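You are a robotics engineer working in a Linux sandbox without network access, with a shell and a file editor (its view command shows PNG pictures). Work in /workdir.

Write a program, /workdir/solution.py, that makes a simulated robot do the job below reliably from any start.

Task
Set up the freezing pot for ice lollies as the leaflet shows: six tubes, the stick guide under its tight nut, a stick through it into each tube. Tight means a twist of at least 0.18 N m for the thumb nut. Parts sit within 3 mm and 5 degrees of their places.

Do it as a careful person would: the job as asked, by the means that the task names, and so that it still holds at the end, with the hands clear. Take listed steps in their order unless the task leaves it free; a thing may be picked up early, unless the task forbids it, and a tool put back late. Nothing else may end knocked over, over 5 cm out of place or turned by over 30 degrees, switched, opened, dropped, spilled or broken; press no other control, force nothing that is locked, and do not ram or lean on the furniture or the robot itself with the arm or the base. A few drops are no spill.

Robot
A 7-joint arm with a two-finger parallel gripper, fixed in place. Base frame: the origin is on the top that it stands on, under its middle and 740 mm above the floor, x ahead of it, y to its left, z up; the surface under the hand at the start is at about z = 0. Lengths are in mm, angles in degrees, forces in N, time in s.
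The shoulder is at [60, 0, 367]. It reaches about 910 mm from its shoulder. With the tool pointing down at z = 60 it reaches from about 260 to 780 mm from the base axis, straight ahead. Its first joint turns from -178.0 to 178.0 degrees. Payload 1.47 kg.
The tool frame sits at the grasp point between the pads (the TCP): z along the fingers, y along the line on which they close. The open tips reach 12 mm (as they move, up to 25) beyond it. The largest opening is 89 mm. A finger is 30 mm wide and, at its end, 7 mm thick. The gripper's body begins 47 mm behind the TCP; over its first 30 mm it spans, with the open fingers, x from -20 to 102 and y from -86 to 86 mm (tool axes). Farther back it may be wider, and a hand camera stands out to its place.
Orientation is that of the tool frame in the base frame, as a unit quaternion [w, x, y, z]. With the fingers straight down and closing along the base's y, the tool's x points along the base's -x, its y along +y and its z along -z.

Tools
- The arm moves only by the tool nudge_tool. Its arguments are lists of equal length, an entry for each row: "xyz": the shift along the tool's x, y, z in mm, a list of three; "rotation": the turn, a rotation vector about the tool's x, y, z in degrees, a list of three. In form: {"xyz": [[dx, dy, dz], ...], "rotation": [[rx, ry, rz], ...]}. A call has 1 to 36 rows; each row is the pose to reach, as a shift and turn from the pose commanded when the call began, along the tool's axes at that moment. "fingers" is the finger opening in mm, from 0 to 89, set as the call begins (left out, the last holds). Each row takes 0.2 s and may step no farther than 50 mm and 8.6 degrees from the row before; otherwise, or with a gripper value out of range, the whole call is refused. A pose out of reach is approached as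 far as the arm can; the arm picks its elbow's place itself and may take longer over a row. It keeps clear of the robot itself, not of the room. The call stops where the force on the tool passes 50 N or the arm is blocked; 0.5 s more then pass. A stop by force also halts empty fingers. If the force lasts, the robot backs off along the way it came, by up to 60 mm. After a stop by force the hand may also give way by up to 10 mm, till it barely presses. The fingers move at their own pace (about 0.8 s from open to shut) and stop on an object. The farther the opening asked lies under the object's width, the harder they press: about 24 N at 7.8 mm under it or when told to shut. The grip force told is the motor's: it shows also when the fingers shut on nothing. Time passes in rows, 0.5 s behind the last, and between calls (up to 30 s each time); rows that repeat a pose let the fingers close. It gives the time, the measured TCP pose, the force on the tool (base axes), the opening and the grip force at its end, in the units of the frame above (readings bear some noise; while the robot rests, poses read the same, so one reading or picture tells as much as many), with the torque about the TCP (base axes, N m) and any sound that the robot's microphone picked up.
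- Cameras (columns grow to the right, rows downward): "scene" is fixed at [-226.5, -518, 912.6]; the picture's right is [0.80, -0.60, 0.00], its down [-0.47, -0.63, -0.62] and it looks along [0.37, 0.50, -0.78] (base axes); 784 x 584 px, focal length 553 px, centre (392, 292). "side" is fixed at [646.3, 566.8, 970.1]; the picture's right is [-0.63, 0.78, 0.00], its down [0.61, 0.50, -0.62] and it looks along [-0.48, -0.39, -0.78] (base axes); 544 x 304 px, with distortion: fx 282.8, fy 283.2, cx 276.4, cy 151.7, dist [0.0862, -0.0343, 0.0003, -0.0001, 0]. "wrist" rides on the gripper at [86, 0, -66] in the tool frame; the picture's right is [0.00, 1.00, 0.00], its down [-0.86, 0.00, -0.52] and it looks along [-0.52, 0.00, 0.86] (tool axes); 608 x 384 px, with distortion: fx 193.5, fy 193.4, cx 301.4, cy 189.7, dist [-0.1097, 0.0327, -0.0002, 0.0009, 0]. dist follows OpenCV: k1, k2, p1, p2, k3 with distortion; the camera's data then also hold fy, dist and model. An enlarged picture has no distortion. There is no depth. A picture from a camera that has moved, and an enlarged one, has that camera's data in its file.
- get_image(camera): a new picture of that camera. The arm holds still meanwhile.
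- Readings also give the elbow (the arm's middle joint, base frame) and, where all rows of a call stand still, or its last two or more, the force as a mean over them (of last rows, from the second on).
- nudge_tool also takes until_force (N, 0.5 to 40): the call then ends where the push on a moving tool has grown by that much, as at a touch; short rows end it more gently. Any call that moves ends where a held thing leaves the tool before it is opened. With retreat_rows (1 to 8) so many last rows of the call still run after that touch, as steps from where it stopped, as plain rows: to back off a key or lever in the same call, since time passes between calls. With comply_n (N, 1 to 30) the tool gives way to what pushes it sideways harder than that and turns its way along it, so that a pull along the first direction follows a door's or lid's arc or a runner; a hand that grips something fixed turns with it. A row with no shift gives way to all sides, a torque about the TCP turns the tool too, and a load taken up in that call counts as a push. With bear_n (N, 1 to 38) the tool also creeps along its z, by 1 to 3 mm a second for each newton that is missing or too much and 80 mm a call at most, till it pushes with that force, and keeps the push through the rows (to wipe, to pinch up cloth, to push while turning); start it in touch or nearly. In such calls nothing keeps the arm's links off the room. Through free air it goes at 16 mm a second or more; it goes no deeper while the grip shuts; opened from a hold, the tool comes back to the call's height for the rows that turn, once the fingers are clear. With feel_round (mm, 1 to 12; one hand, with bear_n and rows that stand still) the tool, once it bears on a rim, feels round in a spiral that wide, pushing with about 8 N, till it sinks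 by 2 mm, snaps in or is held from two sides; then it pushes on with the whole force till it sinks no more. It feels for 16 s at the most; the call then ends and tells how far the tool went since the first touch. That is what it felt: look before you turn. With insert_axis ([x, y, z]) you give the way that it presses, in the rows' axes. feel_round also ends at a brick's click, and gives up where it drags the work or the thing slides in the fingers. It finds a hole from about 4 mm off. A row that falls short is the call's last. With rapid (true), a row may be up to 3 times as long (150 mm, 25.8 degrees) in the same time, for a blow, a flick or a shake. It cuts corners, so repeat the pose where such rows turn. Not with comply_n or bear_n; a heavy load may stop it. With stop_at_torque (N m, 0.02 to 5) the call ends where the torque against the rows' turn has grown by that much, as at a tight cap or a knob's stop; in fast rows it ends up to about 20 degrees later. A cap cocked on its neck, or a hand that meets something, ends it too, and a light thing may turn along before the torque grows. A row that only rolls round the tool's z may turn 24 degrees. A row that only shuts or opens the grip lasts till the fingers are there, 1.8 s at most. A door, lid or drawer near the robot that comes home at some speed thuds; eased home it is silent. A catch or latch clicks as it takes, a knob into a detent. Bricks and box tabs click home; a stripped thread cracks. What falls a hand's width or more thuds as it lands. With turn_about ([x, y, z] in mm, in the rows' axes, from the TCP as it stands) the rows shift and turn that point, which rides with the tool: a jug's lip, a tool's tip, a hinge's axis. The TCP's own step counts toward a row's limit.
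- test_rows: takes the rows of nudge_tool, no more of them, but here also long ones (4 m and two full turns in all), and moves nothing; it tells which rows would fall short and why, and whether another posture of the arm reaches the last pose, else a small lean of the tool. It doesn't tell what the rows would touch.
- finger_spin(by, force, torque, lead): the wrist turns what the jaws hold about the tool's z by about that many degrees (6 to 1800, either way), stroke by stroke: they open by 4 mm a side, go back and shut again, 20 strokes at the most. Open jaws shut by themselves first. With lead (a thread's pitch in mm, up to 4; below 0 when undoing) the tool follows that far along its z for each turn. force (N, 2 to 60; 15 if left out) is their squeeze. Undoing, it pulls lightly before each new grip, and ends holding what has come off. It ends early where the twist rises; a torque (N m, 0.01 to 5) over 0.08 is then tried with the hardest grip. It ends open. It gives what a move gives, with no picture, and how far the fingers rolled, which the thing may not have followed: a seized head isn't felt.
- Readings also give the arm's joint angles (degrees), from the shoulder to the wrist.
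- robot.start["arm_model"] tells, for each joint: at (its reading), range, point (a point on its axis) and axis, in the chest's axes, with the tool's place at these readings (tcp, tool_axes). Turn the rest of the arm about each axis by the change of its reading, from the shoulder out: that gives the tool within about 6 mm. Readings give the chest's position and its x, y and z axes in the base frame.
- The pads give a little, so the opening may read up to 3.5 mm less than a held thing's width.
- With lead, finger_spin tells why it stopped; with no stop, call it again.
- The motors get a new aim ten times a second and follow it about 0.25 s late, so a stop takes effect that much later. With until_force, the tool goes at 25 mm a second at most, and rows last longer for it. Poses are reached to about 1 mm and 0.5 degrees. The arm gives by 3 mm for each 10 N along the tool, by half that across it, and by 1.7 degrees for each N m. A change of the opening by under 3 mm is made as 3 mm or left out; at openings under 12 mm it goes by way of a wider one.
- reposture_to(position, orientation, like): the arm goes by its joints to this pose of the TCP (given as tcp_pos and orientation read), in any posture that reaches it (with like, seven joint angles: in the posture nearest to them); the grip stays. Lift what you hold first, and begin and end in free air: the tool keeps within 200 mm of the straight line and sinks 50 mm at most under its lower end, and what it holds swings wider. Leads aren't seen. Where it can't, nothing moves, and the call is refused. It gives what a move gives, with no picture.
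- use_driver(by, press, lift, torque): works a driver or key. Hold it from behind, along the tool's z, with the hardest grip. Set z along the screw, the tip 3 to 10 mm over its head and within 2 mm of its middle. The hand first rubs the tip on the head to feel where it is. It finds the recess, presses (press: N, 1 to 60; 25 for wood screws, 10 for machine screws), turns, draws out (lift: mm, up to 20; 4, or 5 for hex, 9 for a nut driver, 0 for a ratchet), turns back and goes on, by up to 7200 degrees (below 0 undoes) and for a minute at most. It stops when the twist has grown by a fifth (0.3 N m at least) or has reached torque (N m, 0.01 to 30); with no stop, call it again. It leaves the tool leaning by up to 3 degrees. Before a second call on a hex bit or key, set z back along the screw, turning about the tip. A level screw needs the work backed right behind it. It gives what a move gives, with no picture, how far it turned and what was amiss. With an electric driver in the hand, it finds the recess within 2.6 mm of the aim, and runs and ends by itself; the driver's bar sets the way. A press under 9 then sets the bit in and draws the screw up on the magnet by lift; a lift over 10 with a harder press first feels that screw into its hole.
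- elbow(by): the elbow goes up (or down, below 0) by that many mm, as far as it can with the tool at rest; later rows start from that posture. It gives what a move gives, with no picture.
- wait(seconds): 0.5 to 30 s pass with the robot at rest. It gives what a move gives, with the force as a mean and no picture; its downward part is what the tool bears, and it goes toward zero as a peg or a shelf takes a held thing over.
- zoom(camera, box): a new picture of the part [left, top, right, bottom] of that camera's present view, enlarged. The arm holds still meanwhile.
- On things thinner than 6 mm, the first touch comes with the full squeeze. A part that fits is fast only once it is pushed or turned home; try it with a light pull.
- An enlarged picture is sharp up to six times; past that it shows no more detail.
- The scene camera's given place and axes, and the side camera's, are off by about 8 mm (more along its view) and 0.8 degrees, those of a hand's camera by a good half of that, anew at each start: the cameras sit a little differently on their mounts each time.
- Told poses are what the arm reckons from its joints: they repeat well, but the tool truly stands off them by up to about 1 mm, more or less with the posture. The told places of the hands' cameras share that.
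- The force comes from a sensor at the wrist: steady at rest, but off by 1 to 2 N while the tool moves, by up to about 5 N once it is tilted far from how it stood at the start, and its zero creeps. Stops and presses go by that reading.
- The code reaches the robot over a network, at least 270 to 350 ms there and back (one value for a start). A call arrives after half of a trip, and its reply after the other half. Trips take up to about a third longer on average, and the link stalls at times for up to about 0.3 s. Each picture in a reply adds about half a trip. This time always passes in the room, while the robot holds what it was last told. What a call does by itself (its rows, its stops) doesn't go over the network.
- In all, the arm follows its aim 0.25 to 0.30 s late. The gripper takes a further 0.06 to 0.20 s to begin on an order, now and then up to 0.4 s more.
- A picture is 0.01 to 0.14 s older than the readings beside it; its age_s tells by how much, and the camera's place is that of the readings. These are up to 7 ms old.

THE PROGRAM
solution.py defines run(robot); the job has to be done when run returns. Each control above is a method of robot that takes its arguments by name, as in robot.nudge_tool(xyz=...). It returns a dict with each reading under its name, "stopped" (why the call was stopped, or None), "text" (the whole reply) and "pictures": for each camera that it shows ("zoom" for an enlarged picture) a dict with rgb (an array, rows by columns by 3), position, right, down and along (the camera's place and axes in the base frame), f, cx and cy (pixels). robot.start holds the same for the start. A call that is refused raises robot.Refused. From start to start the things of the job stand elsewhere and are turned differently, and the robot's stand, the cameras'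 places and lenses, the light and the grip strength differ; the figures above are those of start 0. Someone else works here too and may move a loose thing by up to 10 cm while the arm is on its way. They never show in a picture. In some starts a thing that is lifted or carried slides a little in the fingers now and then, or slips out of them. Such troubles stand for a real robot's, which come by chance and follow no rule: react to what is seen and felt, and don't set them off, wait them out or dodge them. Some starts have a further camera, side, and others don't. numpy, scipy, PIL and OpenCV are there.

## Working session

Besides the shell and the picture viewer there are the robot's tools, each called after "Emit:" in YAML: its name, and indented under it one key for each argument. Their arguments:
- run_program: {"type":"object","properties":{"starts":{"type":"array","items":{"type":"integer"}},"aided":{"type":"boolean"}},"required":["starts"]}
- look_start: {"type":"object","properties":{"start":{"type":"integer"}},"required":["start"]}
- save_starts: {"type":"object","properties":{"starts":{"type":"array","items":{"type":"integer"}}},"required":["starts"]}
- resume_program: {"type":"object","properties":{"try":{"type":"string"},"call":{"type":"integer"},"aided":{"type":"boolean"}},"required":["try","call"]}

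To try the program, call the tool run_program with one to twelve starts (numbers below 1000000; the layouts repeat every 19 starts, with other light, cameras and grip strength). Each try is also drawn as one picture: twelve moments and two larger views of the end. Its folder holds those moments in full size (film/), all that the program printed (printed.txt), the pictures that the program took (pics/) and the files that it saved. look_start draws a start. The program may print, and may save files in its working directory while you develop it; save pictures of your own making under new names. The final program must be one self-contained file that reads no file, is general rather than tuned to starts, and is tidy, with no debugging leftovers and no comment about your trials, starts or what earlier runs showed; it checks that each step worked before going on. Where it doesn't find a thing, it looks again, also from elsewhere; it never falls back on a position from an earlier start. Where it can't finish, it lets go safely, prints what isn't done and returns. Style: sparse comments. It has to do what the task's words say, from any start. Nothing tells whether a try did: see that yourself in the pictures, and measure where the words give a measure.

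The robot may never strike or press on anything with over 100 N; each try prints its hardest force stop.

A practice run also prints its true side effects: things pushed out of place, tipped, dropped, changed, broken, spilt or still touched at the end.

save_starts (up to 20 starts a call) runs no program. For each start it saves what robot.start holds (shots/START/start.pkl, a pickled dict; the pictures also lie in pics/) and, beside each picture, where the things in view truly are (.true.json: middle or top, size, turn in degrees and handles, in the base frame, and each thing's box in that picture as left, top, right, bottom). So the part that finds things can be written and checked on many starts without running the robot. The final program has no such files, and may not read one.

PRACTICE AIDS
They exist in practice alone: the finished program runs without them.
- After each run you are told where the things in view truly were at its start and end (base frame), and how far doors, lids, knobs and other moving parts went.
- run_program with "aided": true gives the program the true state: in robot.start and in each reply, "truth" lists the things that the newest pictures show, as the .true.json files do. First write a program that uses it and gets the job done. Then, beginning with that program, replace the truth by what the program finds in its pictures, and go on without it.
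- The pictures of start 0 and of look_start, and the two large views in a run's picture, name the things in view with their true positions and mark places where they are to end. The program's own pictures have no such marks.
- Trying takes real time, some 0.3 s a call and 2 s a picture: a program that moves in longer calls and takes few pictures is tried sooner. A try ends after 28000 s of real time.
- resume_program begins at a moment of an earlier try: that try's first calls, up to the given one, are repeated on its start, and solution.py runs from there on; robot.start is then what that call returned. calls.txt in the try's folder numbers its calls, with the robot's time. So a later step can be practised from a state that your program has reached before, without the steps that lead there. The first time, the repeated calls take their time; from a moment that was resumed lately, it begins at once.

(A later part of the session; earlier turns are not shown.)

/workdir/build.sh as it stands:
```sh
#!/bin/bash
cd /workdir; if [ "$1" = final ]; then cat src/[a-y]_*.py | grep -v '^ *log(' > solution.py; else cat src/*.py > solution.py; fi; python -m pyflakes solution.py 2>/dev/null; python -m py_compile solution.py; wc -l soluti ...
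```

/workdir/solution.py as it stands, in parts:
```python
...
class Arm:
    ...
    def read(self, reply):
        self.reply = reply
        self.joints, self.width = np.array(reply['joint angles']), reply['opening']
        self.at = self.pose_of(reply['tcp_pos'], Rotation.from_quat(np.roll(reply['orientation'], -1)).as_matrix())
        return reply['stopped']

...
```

```bash
cd /workdir && ls runs | tail -8 && cat runs/061_start216/log.txt | head -120; cat runs/061_start216/printed.txt | tail -20
```

```text
058_start217
058_start218
058_start219
059_start216
059_start217
059_start219
060_start216
061_start216
#1 476s _run_code<_run_module_as_main [289.9,-53.1,19.8,27.8,0.0,-0.4] F[-0.3,0.2,-0.4] T0.01 w70.5 [-14,23,3,170,6,-13,-45]  
PRINT [289.9, -53.1, 19.8] [-0.3, 0.2, -0.4] 70.5 None
#2 477s resumed<_run_code [289.9,-53.2,19.8,27.8,0.0,-0.4] F[-0.2,0.2,-0.3] T0.01 w70.5 [-14,23,3,170,6,-13,-45]  
#3 pic0 resumed<_run_code 
RECOVER
#4 479s grip<back_off<work [289.9,-53.1,19.8,27.8,0.0,-0.4] F[-0.2,0.2,-0.3] T0.01 w83.6 [-14,23,3,170,6,-13,-45]  
#5 481s back_off<work [290.6,-53.4,139.6,27.8,0.1,-0.4] F[0.1,0.3,-0.2] T0.0 w83.6 [-7,-22,-9,176,-8,26,-35]  
#6 483s grip<overview<survey<work [290.6,-53.3,139.3,27.8,0.0,-0.4] F[-0.1,0.3,-0.3] T0.0 w88.3 [-7,-22,-9,176,-8,26,-35]  
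#7 485s swing<travel<overview<survey<work [291.3,-53.0,350.0,27.9,0.0,-0.4] F[-0.1,0.4,-0.4] T0.01 w88.3 [-12,-50,-1,153,-1,77,-40]  
#8 486s swing<travel<overview<survey<work [379.9,-142.0,349.7,-23.9,12.1,-0.0] F[0.1,0.2,-0.5] T0.0 w88.3 [-24,-34,0,147,0,55,0]  
#9 pic1 picture<overview<survey<work 
#10 489s swing<travel<overview<survey<work [410.5,-0.4,349.6,-0.0,12.1,0.1] F[-0.1,0.1,-0.1] T0.0 w88.3 [0,-34,0,147,0,55,0]  
#11 491s swing<travel<overview<survey<work [379.4,142.5,350.5,24.3,12.0,-0.4] F[-0.2,0.4,-0.2] T0.0 w88.3 [24,-34,1,147,0,55,0]  
#12 pic2 picture<overview<survey<work 
#13 493s swing<travel<overview<survey<work [293.2,259.6,349.8,48.2,12.0,-0.5] F[-0.4,-0.2,-0.2] T0.0 w88.3 [47,-34,1,148,0,55,0]  
#14 494s swing<travel<overview<survey<work [168.2,332.3,349.7,72.0,11.9,-0.3] F[-0.1,0.3,-0.2] T0.01 w88.3 [71,-34,1,147,0,55,0]  
#15 pic3 picture<overview<survey<work 
#16 497s swing<travel<overview<survey<work [205.2,446.0,350.1,72.1,42.1,-0.2] F[-0.1,0.4,-0.2] T-0.01 w88.3 [71,-21,2,154,2,5,-1]  
#17 pic4 picture<overview<survey<work 
#18 500s swing<travel<overview<survey<work [373.7,349.6,349.9,48.0,42.1,-0.0] F[0.0,0.2,-0.4] T-0.01 w88.3 [47,-21,1,154,2,5,-1]  
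#19 501s swing<travel<overview<survey<work [489.3,191.2,349.6,23.7,42.0,0.3] F[-0.2,0.6,-0.2] T-0.05 w88.3 [26,-21,-2,154,-3,5,2]  
#20 pic5 picture<overview<survey<work 
#21 503s swing<travel<overview<survey<work [529.0,-0.0,349.6,0.1,41.9,0.3] F[0.2,0.3,-0.2] T-0.02 w88.3 [1,-21,-1,154,0,5,0]  
#22 505s swing<travel<overview<survey<work [488.7,-190.6,350.4,-24.0,42.0,0.1] F[-0.5,0.8,-0.3] T-0.03 w88.3 [-24,-21,0,154,-1,5,1]  
#23 pic6 picture<overview<survey<work 
#24 507s swing<travel<overview<survey<work [334.7,-379.7,350.3,-54.2,42.0,0.5] F[0.1,0.2,-0.3] T-0.02 w88.3 [-53,-21,-1,154,0,5,0]  
#25 pic7 picture<overview<survey<work 
#26 510s swing<travel<overview<survey<work [167.9,-332.8,350.3,-71.9,12.1,-0.1] F[-0.5,0.3,-0.5] T0.03 w88.3 [-87,-35,13,147,10,56,-8]  
#27 pic8 picture<overview<survey<work 
wall Thing(kind='wall', xy=array([792.68,  -1.26]), yaw=np.float64(269.90909090909093), z=0.0, slope=0.0, doubtful=False)
#28 518s swing<travel<look_at_pot<survey<work [321.5,-203.3,305.2,-38.2,8.1,0.1] F[-0.5,0.2,-0.1] T0.02 w88.3 [-47,-33,9,152,7,52,-5]  
#29 520s swing<travel<look_at_pot<survey<work [367.0,-16.6,261.7,-3.0,4.0,-0.1] F[-0.3,0.1,-0.3] T0.01 w88.3 [-7,-31,4,158,3,49,-2]  
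#30 522s swing<travel<look_at_pot<survey<work [295.9,148.0,220.0,31.8,-0.1,-0.2] F[-0.2,0.1,-0.4] T0.02 w88.3 [32,-29,0,163,0,46,1]  
#31 pic9 zoom<zoom_on<look_at_pot<survey<work []
pot Thing(kind='pot', xy=array([344.65, 175.24]), yaw=np.float64(-31.279616479877586), z=0.0, slope=0.0, doubtful=False) 0.78 {0, 1, 2, 3, 4, 5} set()
#32 527s swing<travel<hover<pick<take [388.0,-48.2,175.1,25.8,-0.1,0.2] F[-0.4,0.1,-0.5] T0.02 w88.3 [-8,-10,-1,156,0,34,-34]  
#33 528s swing<travel<hover<pick<take [387.9,-48.5,119.0,25.8,-0.2,0.1] F[-0.4,0.5,-0.4] T0.02 w88.3 [-8,2,-1,157,0,21,-34]  
#34 pic10 zoom<zoom_on<look_at<hover<pick []
close Thing(kind='guide', xy=array([388., -48.]), yaw=np.float64(25.714285714285715), z=0.0, slope=0.0, doubtful=False) -> [389.04 -49.34] 24.5 1.0 0.99
#35 530s move<pick<take<insert [389.1,-49.6,119.2,24.5,-0.1,0.1] F[-0.4,0.3,-0.3] T0.02 w88.3 [-8,2,-1,157,0,21,-33]  
#36 533s move<pick<take<insert [389.4,-49.7,51.2,24.5,-0.1,0.1] F[-0.3,0.1,-0.2] T0.02 w88.3 [-8,18,0,155,1,7,-34]  
#37 535s feel<pick<take<insert [389.4,-48.9,19.7,24.5,-0.0,0.0] F[-0.1,0.1,-0.5] T0.02 w88.3 [-8,26,0,153,1,1,-34]  
#38 537s grip<pick<take<insert [389.2,-48.7,19.8,24.5,0.0,0.1] F[-0.3,1.1,2.4] T0.0 w76.8 [-8,26,0,154,1,1,-34]  
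#39 539s move<lift<pick<take [388.4,-48.8,119.6,24.6,0.1,-0.1] F[-0.1,0.7,-1.0] T0.02 w76.8 [-8,2,-1,158,0,21,-33]  
#40 541s swing<travel<look_at_pot<insert<fit_guide [389.0,-48.5,169.6,24.5,0.1,-0.1] F[-0.2,0.1,-0.7] T0.01 w76.8 [-8,-9,-1,156,0,32,-33]  
#41 542s swing<travel<look_at_pot<insert<fit_guide [294.7,149.6,219.7,28.8,-0.1,-0.1] F[-0.1,0.0,-1.1] T0.02 w76.8 [33,-29,0,163,0,46,4]  
#42 pic11 zoom<zoom_on<look_at_pot<insert<fit_guide []
pot Thing(kind='pot', xy=array([344.68, 175.27]), yaw=np.float64(-31.12189537604706), z=0.0, slope=0.0, doubtful=False) 0.75 {0, 1, 2, 3, 5} set()
#43 546s swing<travel<insert<fit_guide<work [345.4,175.4,169.1,28.7,-0.1,-0.1] F[-0.3,0.2,-0.9] T0.02 w76.8 [32,-8,0,156,0,32,3]  
#44 pic12 zoom<zoom_on<insert<fit_guide<work []
False
#45 547s move<insert<fit_guide<work [345.5,175.4,151.5,28.7,-0.1,-0.1] F[-0.2,0.7,-0.7] T0.02 w76.8 [32,-5,0,156,0,28,3]  
#46 555s feel<insert<fit_guide<work [344.5,175.2,105.3,29.0,0.1,-0.1] F[-0.5,0.4,-0.2] T0.02 w76.8 [32,5,0,157,0,18,3] stopped in row 34: the force on the tool changed by as much  
insert guide None [344.68 175.27] 0.0 True
#47 556s grip<let_go<insert<fit_guide [344.6,175.2,105.3,29.0,0.1,-0.1] F[-0.2,0.5,-0.6] T0.03 w88.7 [32,5,0,157,0,18,3]  
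#48 558s move<lift<let_go<insert [343.8,174.6,206.1,29.0,0.2,-0.1] F[-0.1,0.1,-0.4] T0.02 w88.7 [31,-15,0,154,0,40,2]  
#49 559s swing<travel<look_at_pot<fit_guide<work [295.2,148.7,219.7,29.0,0.2,-0.2] F[0.2,0.3,-0.1] T0.02 w88.7 [31,-30,1,164,1,46,3]  
#50 pic13 zoom<zoom_on<look_at_pot<fit_guide<work []
covered Thing(kind='pot', xy=array([345.05, 174.69]), yaw=np.float64(-31.240165164302205), z=0.0, slope=0.0, doubtful=False) 0.76 0.0 1.0 [0. 0. 0. 0. 0. 0.]
#51 562s grip<hover<pick<take [295.6,148.8,219.5,29.0,0.1,-0.1] F[0.1,0.2,0.0] T0.03 w50.0 [31,-29,1,163,1,46,3]  
#52 565s swing<travel<hover<pick<take [244.3,282.3,206.7,54.3,0.1,0.1] F[-0.1,0.2,-0.5] T0.03 w50.0 [55,-14,2,154,1,40,2]  
#53 566s swing<travel<hover<pick<take [117.7,390.0,174.7,80.0,-0.2,0.1] F[-0.5,0.5,-0.6] T0.03 w50.0 [66,2,15,144,0,35,2]  
#54 568s swing<travel<hover<pick<take [117.8,391.0,128.1,79.9,-0.0,0.2] F[-0.1,0.2,-0.6] T0.03 w50.0 [80,9,2,145,0,26,2]  
#55 pic14 zoom<zoom_on<look_at<hover<pick []
close Thing(kind='nut', xy=array([118., 391.]), yaw=np.float64(0.0), z=0.0, slope=0.0, doubtful=False) -> [117.48 390.46] -4.1 1.0 0.96
#56 570s move<pick<take<insert [117.9,390.9,127.9,79.9,-0.1,0.2] F[-0.1,0.3,-0.6] T0.02 w50.0 [80,9,2,145,0,26,2]  
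#57 572s move<pick<take<insert [117.2,390.3,61.7,79.9,-0.1,0.2] F[-0.1,0.0,-0.6] T0.03 w50.0 [80,22,2,144,-2,15,3]  
#58 574s feel<pick<take<insert [118.0,390.9,27.6,80.2,0.1,-0.2] F[-0.1,0.4,0.2] T0.03 w50.0 [81,29,0,142,-3,9,4]  
#59 576s grip<pick<take<insert [118.0,391.0,27.7,80.2,0.2,-0.1] F[-0.1,0.4,0.2] T0.03 w32.5 [81,28,0,142,-3,9,4]  
#60 578s move<lift<pick<take [118.1,390.6,127.7,80.2,0.1,-0.2] F[-0.2,0.6,-0.7] T0.03 w32.5 [79,9,3,145,-2,26,3]  
#61 579s swing<travel<look_at_pot<insert<fit_nut [118.0,390.8,178.0,80.2,0.2,-0.1] F[-0.6,0.2,-0.4] T0.02 w32.5 [78,1,4,144,0,35,2]  
#62 581s swing<travel<look_at_pot<insert<fit_nut [198.8,337.4,197.3,66.6,0.3,-0.0] F[0.5,0.4,-1.1] T0.01 w0.0 [70,-7,-3,149,-1,38,2] the held thing left the tool; the commanded pose is now the  [('heard','thud')]
PRINT Trouble: the held thing left the tool; the commanded pose is now the measured one

#63 582s grip<back_off<work [195.5,340.4,196.9,67.2,0.3,-0.1] F[0.0,0.0,-0.7] T0.04 w12.7 [71,-7,-2,149,-1,38,2]  
#64 584s back_off<work [194.9,340.3,259.8,67.2,0.3,-0.1] F[-0.2,0.2,-0.3] T0.03 w12.7 [70,-15,-2,144,-1,50,2]  
#65 586s grip<overview<survey<work [195.1,339.6,259.1,67.2,0.3,-0.1] F[-0.1,0.3,0.0] T0.03 w88.7 [70,-15,-2,145,-1,50,2]  
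#66 587s swing<travel<overview<survey<work [194.9,340.0,349.9,67.3,0.5,-0.1] F[0.0,0.0,-0.1] T0.02 w88.7 [69,-21,0,134,0,66,1]  
#67 589s swing<travel<overview<survey<work [303.1,251.8,350.2,46.2,11.9,0.2] F[0.2,0.3,-0.9] T0.01 w88.7 [45,-34,1,147,1,55,-1]  
#68 pic15 picture<overview<survey<work 
#69 591s swing<travel<overview<survey<work [385.1,131.2,349.8,21.8,11.9,0.3] F[-0.5,0.7,-0.3] T0.0 w88.7 [21,-34,0,147,1,55,0]  
#70 592s swing<travel<overview<survey<work [410.0,-12.5,350.0,-2.0,12.1,-0.0] F[-0.1,0.4,-0.2] T0.01 w88.7 [-2,-34,0,147,0,55,0]  
#71 pic16 picture<overview<survey<work 
#72 594s swing<travel<overview<survey<work [374.4,-153.7,349.9,-25.9,12.0,0.1] F[-0.2,0.3,0.0] T0.02 w88.7 [-25,-34,-1,147,0,55,0]  
#73 596s swing<travel<overview<survey<work [284.8,-268.0,350.0,-50.0,11.9,0.1] F[-0.3,0.5,-0.2] T0.02 w88.7 [-48,-34,-1,147,-1,55,1]  
#74 pic17 picture<overview<survey<work 
#75 598s swing<travel<overview<survey<work [362.2,-360.2,349.7,-49.8,41.9,0.0] F[-0.4,0.2,-0.6] T0.04 w88.7 [-48,-21,-2,154,-2,5,1]  
#76 pic18 picture<overview<survey<work 
#77 601s swing<travel<overview<survey<work [481.7,-206.5,349.6,-25.7,41.9,-0.1] F[-0.6,0.4,-0.1] T0.0 w88.7 [-25,-21,-1,154,-1,5,0]  
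#78 602s swing<travel<overview<survey<work [529.3,-16.9,349.7,-2.1,42.2,-0.1] F[-0.5,0.4,-0.1] T-0.01 w88.7 [-2,-21,0,154,0,5,0]  
#79 pic19 picture<overview<survey<work 
#80 604s swing<travel<overview<survey<work [495.2,175.1,349.5,21.9,42.1,-0.2] F[-0.4,0.4,0.0] T-0.04 w88.7 [21,-21,1,154,0,5,0]  
#81 607s swing<travel<overview<survey<work [386.5,337.6,349.5,46.0,42.2,-0.1] F[-0.2,-0.1,-0.4] T0.01 w88.7 [46,-21,1,154,1,5,0]  
#82 pic20 picture<overview<survey<work 
#83 609s swing<travel<overview<survey<work [220.0,441.3,349.6,70.5,42.1,-0.5] F[-0.4,0.0,-0.3] T-0.02 w88.7 [69,-21,1,154,0,5,0]  
#84 610s swing<travel<overview<survey<work [26.8,467.7,349.8,94.2,41.9,-0.0] F[0.1,0.2,-0.3] T0.04 w88.7 [93,-21,1,154,1,5,-1]  
#85 pic21 picture<overview<survey<work 
#86 613s swing<travel<overview<survey<work [35.9,349.3,350.0,94.1,11.8,0.2] F[-0.1,0.3,-0.1] T0.02 w88.7 [92,-34,2,147,1,55,-1]  
#87 pic22 picture<overview<survey<work 
wall Thing(kind='wall', xy=array([799.01,  -1.27]), yaw=np.float64(269.90909090909093), z=0.0, slope=0.0, doubtful=False)
#88 621s swing<travel<look_at_pot<survey<work [238.6,287.4,282.0,95.8,4.7,-3.3] F[-0.3,0.4,-0.4] T0.02 w88.7 [58,-27,1,152,1,50,-38]  
#89 623s swing<travel<look_at_pot<survey<work [350.3,120.0,219.9,97.7,0.1,0.1] F[-0.2,0.1,0.1] T0.02 w88.7 [22,-21,0,157,0,44,-76]  
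#90 pic23 zoom<zoom_on<look_at_pot<survey<work []
covered Thing(kind='pot', xy=array([345.1 , 174.78]), yaw=np.float64(-31.15171659799675), z=0.0, slope=0.0, doubtful=False) 0.78 0.0 1.0 [0. 0. 0. 0. 0. 0.]
#91 627s grip<hover<pick<take [350.3,120.0,219.9,97.7,-0.2,0.0] F[-0.1,0.4,-0.4] T0.02 w50.0 [22,-21,0,157,0,44,-75]  
#92 629s swing<travel<hover<pick<take [302.0,248.0,200.4,83.9,0.1,-0.2] F[-0.1,0.4,-0.2] T0.02 w50.0 [45,-11,1,152,0,39,-38]  
#93 631s swing<travel<hover<pick<take [195.6,352.0,175.1,70.0,0.1,0.1] F[0.1,0.2,-0.6] T0.02 w50.0 [66,-2,2,147,0,34,-1]  
#94 632s swing<travel<hover<pick<take [196.0,351.9,127.0,70.0,-0.0,0.2] F[-0.2,0.3,-0.3] T0.02 w50.0 [66,7,3,148,0,25,-1]  
#95 pic24 zoom<zoom_on<look_at<hover<pick []
close Thing(kind='nut', xy=array([196., 352.]), yaw=np.float64(0.0), z=0.0, slope=0.0, doubtful=False) -> [196.36 350.11] -7.8 1.0 0.97
#96 634s move<pick<take<insert [196.2,349.5,127.3,70.0,0.1,0.1] F[-0.2,0.2,-0.3] T0.02 w50.0 [66,6,3,149,0,25,-1]  
#97 636s move<pick<take<insert [196.2,349.8,61.7,70.0,-0.0,0.2] F[-0.2,0.5,-0.4] T0.02 w50.0 [69,20,0,148,1,13,-2]  
#98 638s feel<pick<take<insert [196.4,350.8,27.1,70.0,0.1,0.1] F[-0.2,0.3,-0.2] T0.02 w50.0 [69,27,0,146,1,7,-2]  
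#99 640s grip<pick<take<insert [196.4,350.6,27.1,70.0,0.1,0.1] F[-0.4,0.6,0.2] T0.01 w32.5 [69,27,0,146,1,7,-2]  
#100 642s move<lift<pick<take [196.5,350.0,127.4,70.0,-0.1,-0.2] F[0.1,0.3,-1.0] T0.01 w32.5 [69,6,0,148,0,25,-1]  
#101 644s swing<travel<look_at_pot<insert<fit_nut [196.8,349.4,177.4,70.0,-0.1,-0.2] F[0.0,0.4,-0.9] T0.02 w32.5 [69,-2,0,148,0,35,-1]  
#102 645s swing<travel<look_at_pot<insert<fit_nut [253.9,281.5,200.1,56.3,0.5,0.4] F[-1.7,1.5,-0.9] T0.02 w0.0 [58,-12,-2,154,0,38,-1] the held thing left the tool; the commanded pose is now the  [('heard','thud')]
PRINT Trouble: the held thing left the tool; the commanded pose is now the measured one

#103 646s grip<back_off<work [253.7,282.6,199.6,56.2,0.5,0.2] F[-0.2,0.1,-0.2] T0.02 w12.7 [58,-12,-2,153,0,38,-1]  
[289.9, -53.1, 19.8] [-0.3, 0.2, -0.4] 70.5 None
Trouble: the held thing left the tool; the commanded pose is now the measured one
Trouble: the held thing left the tool; the commanded pose is now the measured one
left 0
```

```bash
cd /workdir && ./build.sh final && wc solution.py && awk 'length>120' solution.py | head; grep -n "log(" solution.py | head; diff final_v058.py solution.py
```

```text
1706 solution.py
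 1706 10181 82188 solution.py
111:        log = np.log(cv2.GaussianBlur(self.rgb, (0, 0), .7) + 8)
794c794
<     def move(self, q, step=40, **options):
---
>     def move(self, q, step=40, slack=5, **options):
797c797
<         if stopped or np.linalg.norm(self.at[:3] - q[:3]) > 5:
---
>         if stopped or np.linalg.norm(self.at[:3] - q[:3]) > slack:
799a800,802
>     def lift(self, height, step=20):
>         self.move(moved(self.aim, height * UP), step, slack=15)
> 
1247,1249c1250,1251
<                 if blue > .2 and as_hole > .8:
<                     empty.add(k)
<                 elif blue < .2 and as_tube > max(.6, as_hole - .1) and np.linalg.norm(mouth - xy) < 3.5:
---
>                 needed = max(.85, as_hole + .05) if blue > .2 else max(.6, as_hole - .1)
>                 if as_tube > needed and np.linalg.norm(mouth - xy) < 3.5:
1250a1253,1254
>                 elif blue > .2 and as_hole > .8:
>                     empty.add(k)
1358c1362
<         arm.grip(0)
---
>         arm.grip(width - 6 if width > 50 else 0)  # shut from wide open, the fingertips would swing down onto the table
1369c1373
<         arm.move(moved(arm.aim, HOVER * UP), 15)
---
>         arm.lift(HOVER, 15)
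1375c1379
<         arm.move(moved(arm.aim, HOVER * UP), 20)
---
>         arm.lift(HOVER)
1557c1561
<             arm.move(moved(arm.aim, (CARRY_Z - seat - gap()) * UP), 20)
---
>             arm.lift(CARRY_Z - seat - gap())
1618c1622
<         arm.move(moved(arm.aim, 50 * UP), 20)
---
>         arm.lift(50)
1642c1646
<         arm.move(moved(arm.aim, 40 * UP), 20)
---
>         arm.lift(40)
1659c1663
<         if 'left the tool' in (arm.reply['stopped'] or '') or arm.width < 3:
---
>         if self.hold and ('left the tool' in (arm.reply['stopped'] or '') or arm.width < self.hold.width - 4.5):
```

```bash
cd /workdir && cp solution.py final_v062.py && python -c "import ast;ast.parse(open('solution.py').read())" && sed -n 1325,1400p solution.py && sed -n 1645,1706p solution.py
```

```text
            self.tried.pop()
            grasp = thing in self.things and self.plan(thing, options)
            if grasp:
                change = moved(grasp.pose, HOVER * UP) - arm.at
                if np.linalg.norm(change[:3]) < 20 and abs(wrap(change[3:])).max() < 12:
                    return grasp
        raise NoGrasp(f'the hand cannot get at the {thing.kind}')

    def check_nut(self, nut, q):
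        """Pinches the air over a nut's grasp; a nut caught that way stands on its edge and is pushed over."""
        arm, boxes = self.arm, self.boxes(nut)
        arm.feel(moved(q, 15 * UP), 6, 5)
        if not arm.grip(0) and arm.width < 3:
            return arm.grip(GRIPS['nut'][0])
        if abs(arm.width - HEIGHT['nut']) < 3:
            arm.grip(27)
            arm.move(moved(q, 20 * UP))
            ends = [moved(q, np.r_[28 * unit(q[3] + side), 0]) for side in (90, -90)]
            arm.feel(moved(max(ends, key=lambda end: merit(end, 27, boxes) or 0), 20 * UP))
        raise Trouble('the nut stood on its edge')

    def pick(self, thing, options=grasps):
        arm, grasp = self.arm, self.hover(thing, options)
        wide, width, depth = GRIPS[grasp.grip]
        self.tried.append(grasp.pose)
        arm.move(moved(grasp.pose, HOVER * UP), fingers=wide)
        above = moved(grasp.pose, (depth + 22) * UP)
        arm.move(above, 10)
        goal = arm.corrected(above) - above + grasp.pose
        if thing.kind == 'nut' and thing.doubtful:
            self.check_nut(thing, goal)
        if grasp.grip in ('fallen stick', 'cramped stick'):  # so thin that the fingertips have to be on what it lies on
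            arm.feel(moved(goal, -10 * UP), 2.5, 1.5)
        else:
            arm.feel(goal, 6, 5)
        if arm.at[2] > grasp.pose[2] + 3:
            raise Trouble(f'the fingers met something on the way to the {thing.kind}')
        arm.grip(width - 6 if width > 50 else 0)  # shut from wide open, the fingertips would swing down onto the table
        if abs(arm.width - width) > 2.5:
            arm.grip(wide)
            raise Trouble(f'the fingers missed the {thing.kind}')
        grasp.hold.foot += (grasp.pose[2] - arm.at[2]) * UP @ frame(grasp.pose)
        if any(grasp.way_out) and any(arm.feel(moved(arm.aim, shift), 8, 5) for shift in (grasp.way_out, 45 * UP)):
            raise Trouble(f'the {thing.kind} is caught')
        self.tried.pop()
        self.things.remove(thing)
        self.hold = grasp.hold
        self.in_block -= thing.kind == 'stick'
        arm.lift(HOVER, 15)

    def let_go(self):
        arm = self.arm
        arm.grip(min(89, arm.width + 13))
        self.hold = None
        arm.lift(HOVER)

    def best_yaw(self, hold, xy, z, yaws, fold=FOLD):
        """The tool's yaw that leaves most room for setting a part down at this place, or None."""
        boxes = self.boxes()

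        def rate(yaw):
            score = merit(hold.tool_pose(xy, z, yaw), min(89, hold.width + 13), boxes, max(HOVER, CARRY_Z - z), fold)
            return None if score is None else score - abs(wrap(yaw - self.arm.at[3])) / 180

        return next(iter(ranked(yaws, rate)), None)

    def place_of(self, hole):
        return self.pot.xy if hole is None else self.holes()[hole]

    def distance_of(self, hole):
        return polar(self.place_of(hole))[1]

    def way_in(self, hold):
        """A free hole (None for the post) and the tool's yaw for fitting a part held this way, or None."""
        taken = dict(tube=self.tubes, stick=self.sticks).get(hold.kind)
        yaws = polar(self.pot.xy)[0] + np.arange(-160, 161, 20)
            self.turn(-((first - arm.aim[3]) % 360), 20)
        arm.lift(40)
        self.tight = tight and self.nut_is_down()
        self.look_at_pot(arm.at[3])
        if not self.tight:
            raise Trouble('the nut does not tighten')

    def left_to_do(self):
        steps = [(6 - len(self.tubes), self.fit_tube, 'put a tube into the pot'),
                 (not self.guide_on, self.fit_guide, 'put the stick guide on'),
                 (not self.nut_on, self.fit_nut, 'put the nut on'),
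                 (not self.tight, self.tighten_nut, 'tighten the nut'),
                 (6 - len(self.sticks), self.fit_stick, 'put a stick in')]
        return [(step, words) for count, step, words in steps for _ in range(count)]

    def back_off(self):
        """Gets the hand empty and clear of the work."""
        arm = self.arm
        if self.hold and ('left the tool' in (arm.reply['stopped'] or '') or arm.width < self.hold.width - 4.5):
            self.hold = None
        if not self.hold:
            arm.grip(min(89, arm.width + 13))
        arm.rows(arm.line(moved(arm.aim, np.clip(260 - arm.aim[2], 0, 120) * UP), 20))
        azimuth, radius = polar(arm.aim)
        if radius < 330 and arm.aim[2] > 230:
            arm.rows(arm.line(moved(arm.aim, np.r_[(330 - radius) * unit(azimuth), 0]), 20))
        if self.hold:
            self.lay_stick_down() if self.hold.kind == 'stick' else self.put_down()

    def work(self):
        """Does the steps in order; after a trouble it backs off and looks the table over again."""
        fewest, troubles = len(self.left_to_do()), 0
        while troubles < 10:
            try:
                self.back_off()
                self.survey()
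                while self.left_to_do():
                    self.left_to_do()[0][0]()
                    if len(self.left_to_do()) < fewest:
                        fewest, troubles = len(self.left_to_do()), 0
                return
            except Exception as trouble:
                print('Trouble:', trouble)
                troubles += 1

    def leave(self):
        for _ in range(3):
            try:
                return self.back_off()
            except (Trouble, self.robot.Refused) as trouble:
                print('Trouble:', trouble)
        self.arm.feel(moved(self.arm.aim, -self.arm.aim[2] * UP), 3)
        self.arm.grip(89)
        self.arm.rows(self.arm.line(moved(self.arm.aim, HOVER * UP), 20))


def run(robot):
    job = Job(robot)
    job.work()
    job.leave()
    undone = Counter(words for _, words in job.left_to_do())
    print('Not done: ' + ', '.join(f'{words} ({count}x)' for words, count in undone.items()) if undone else 'Done.')
```

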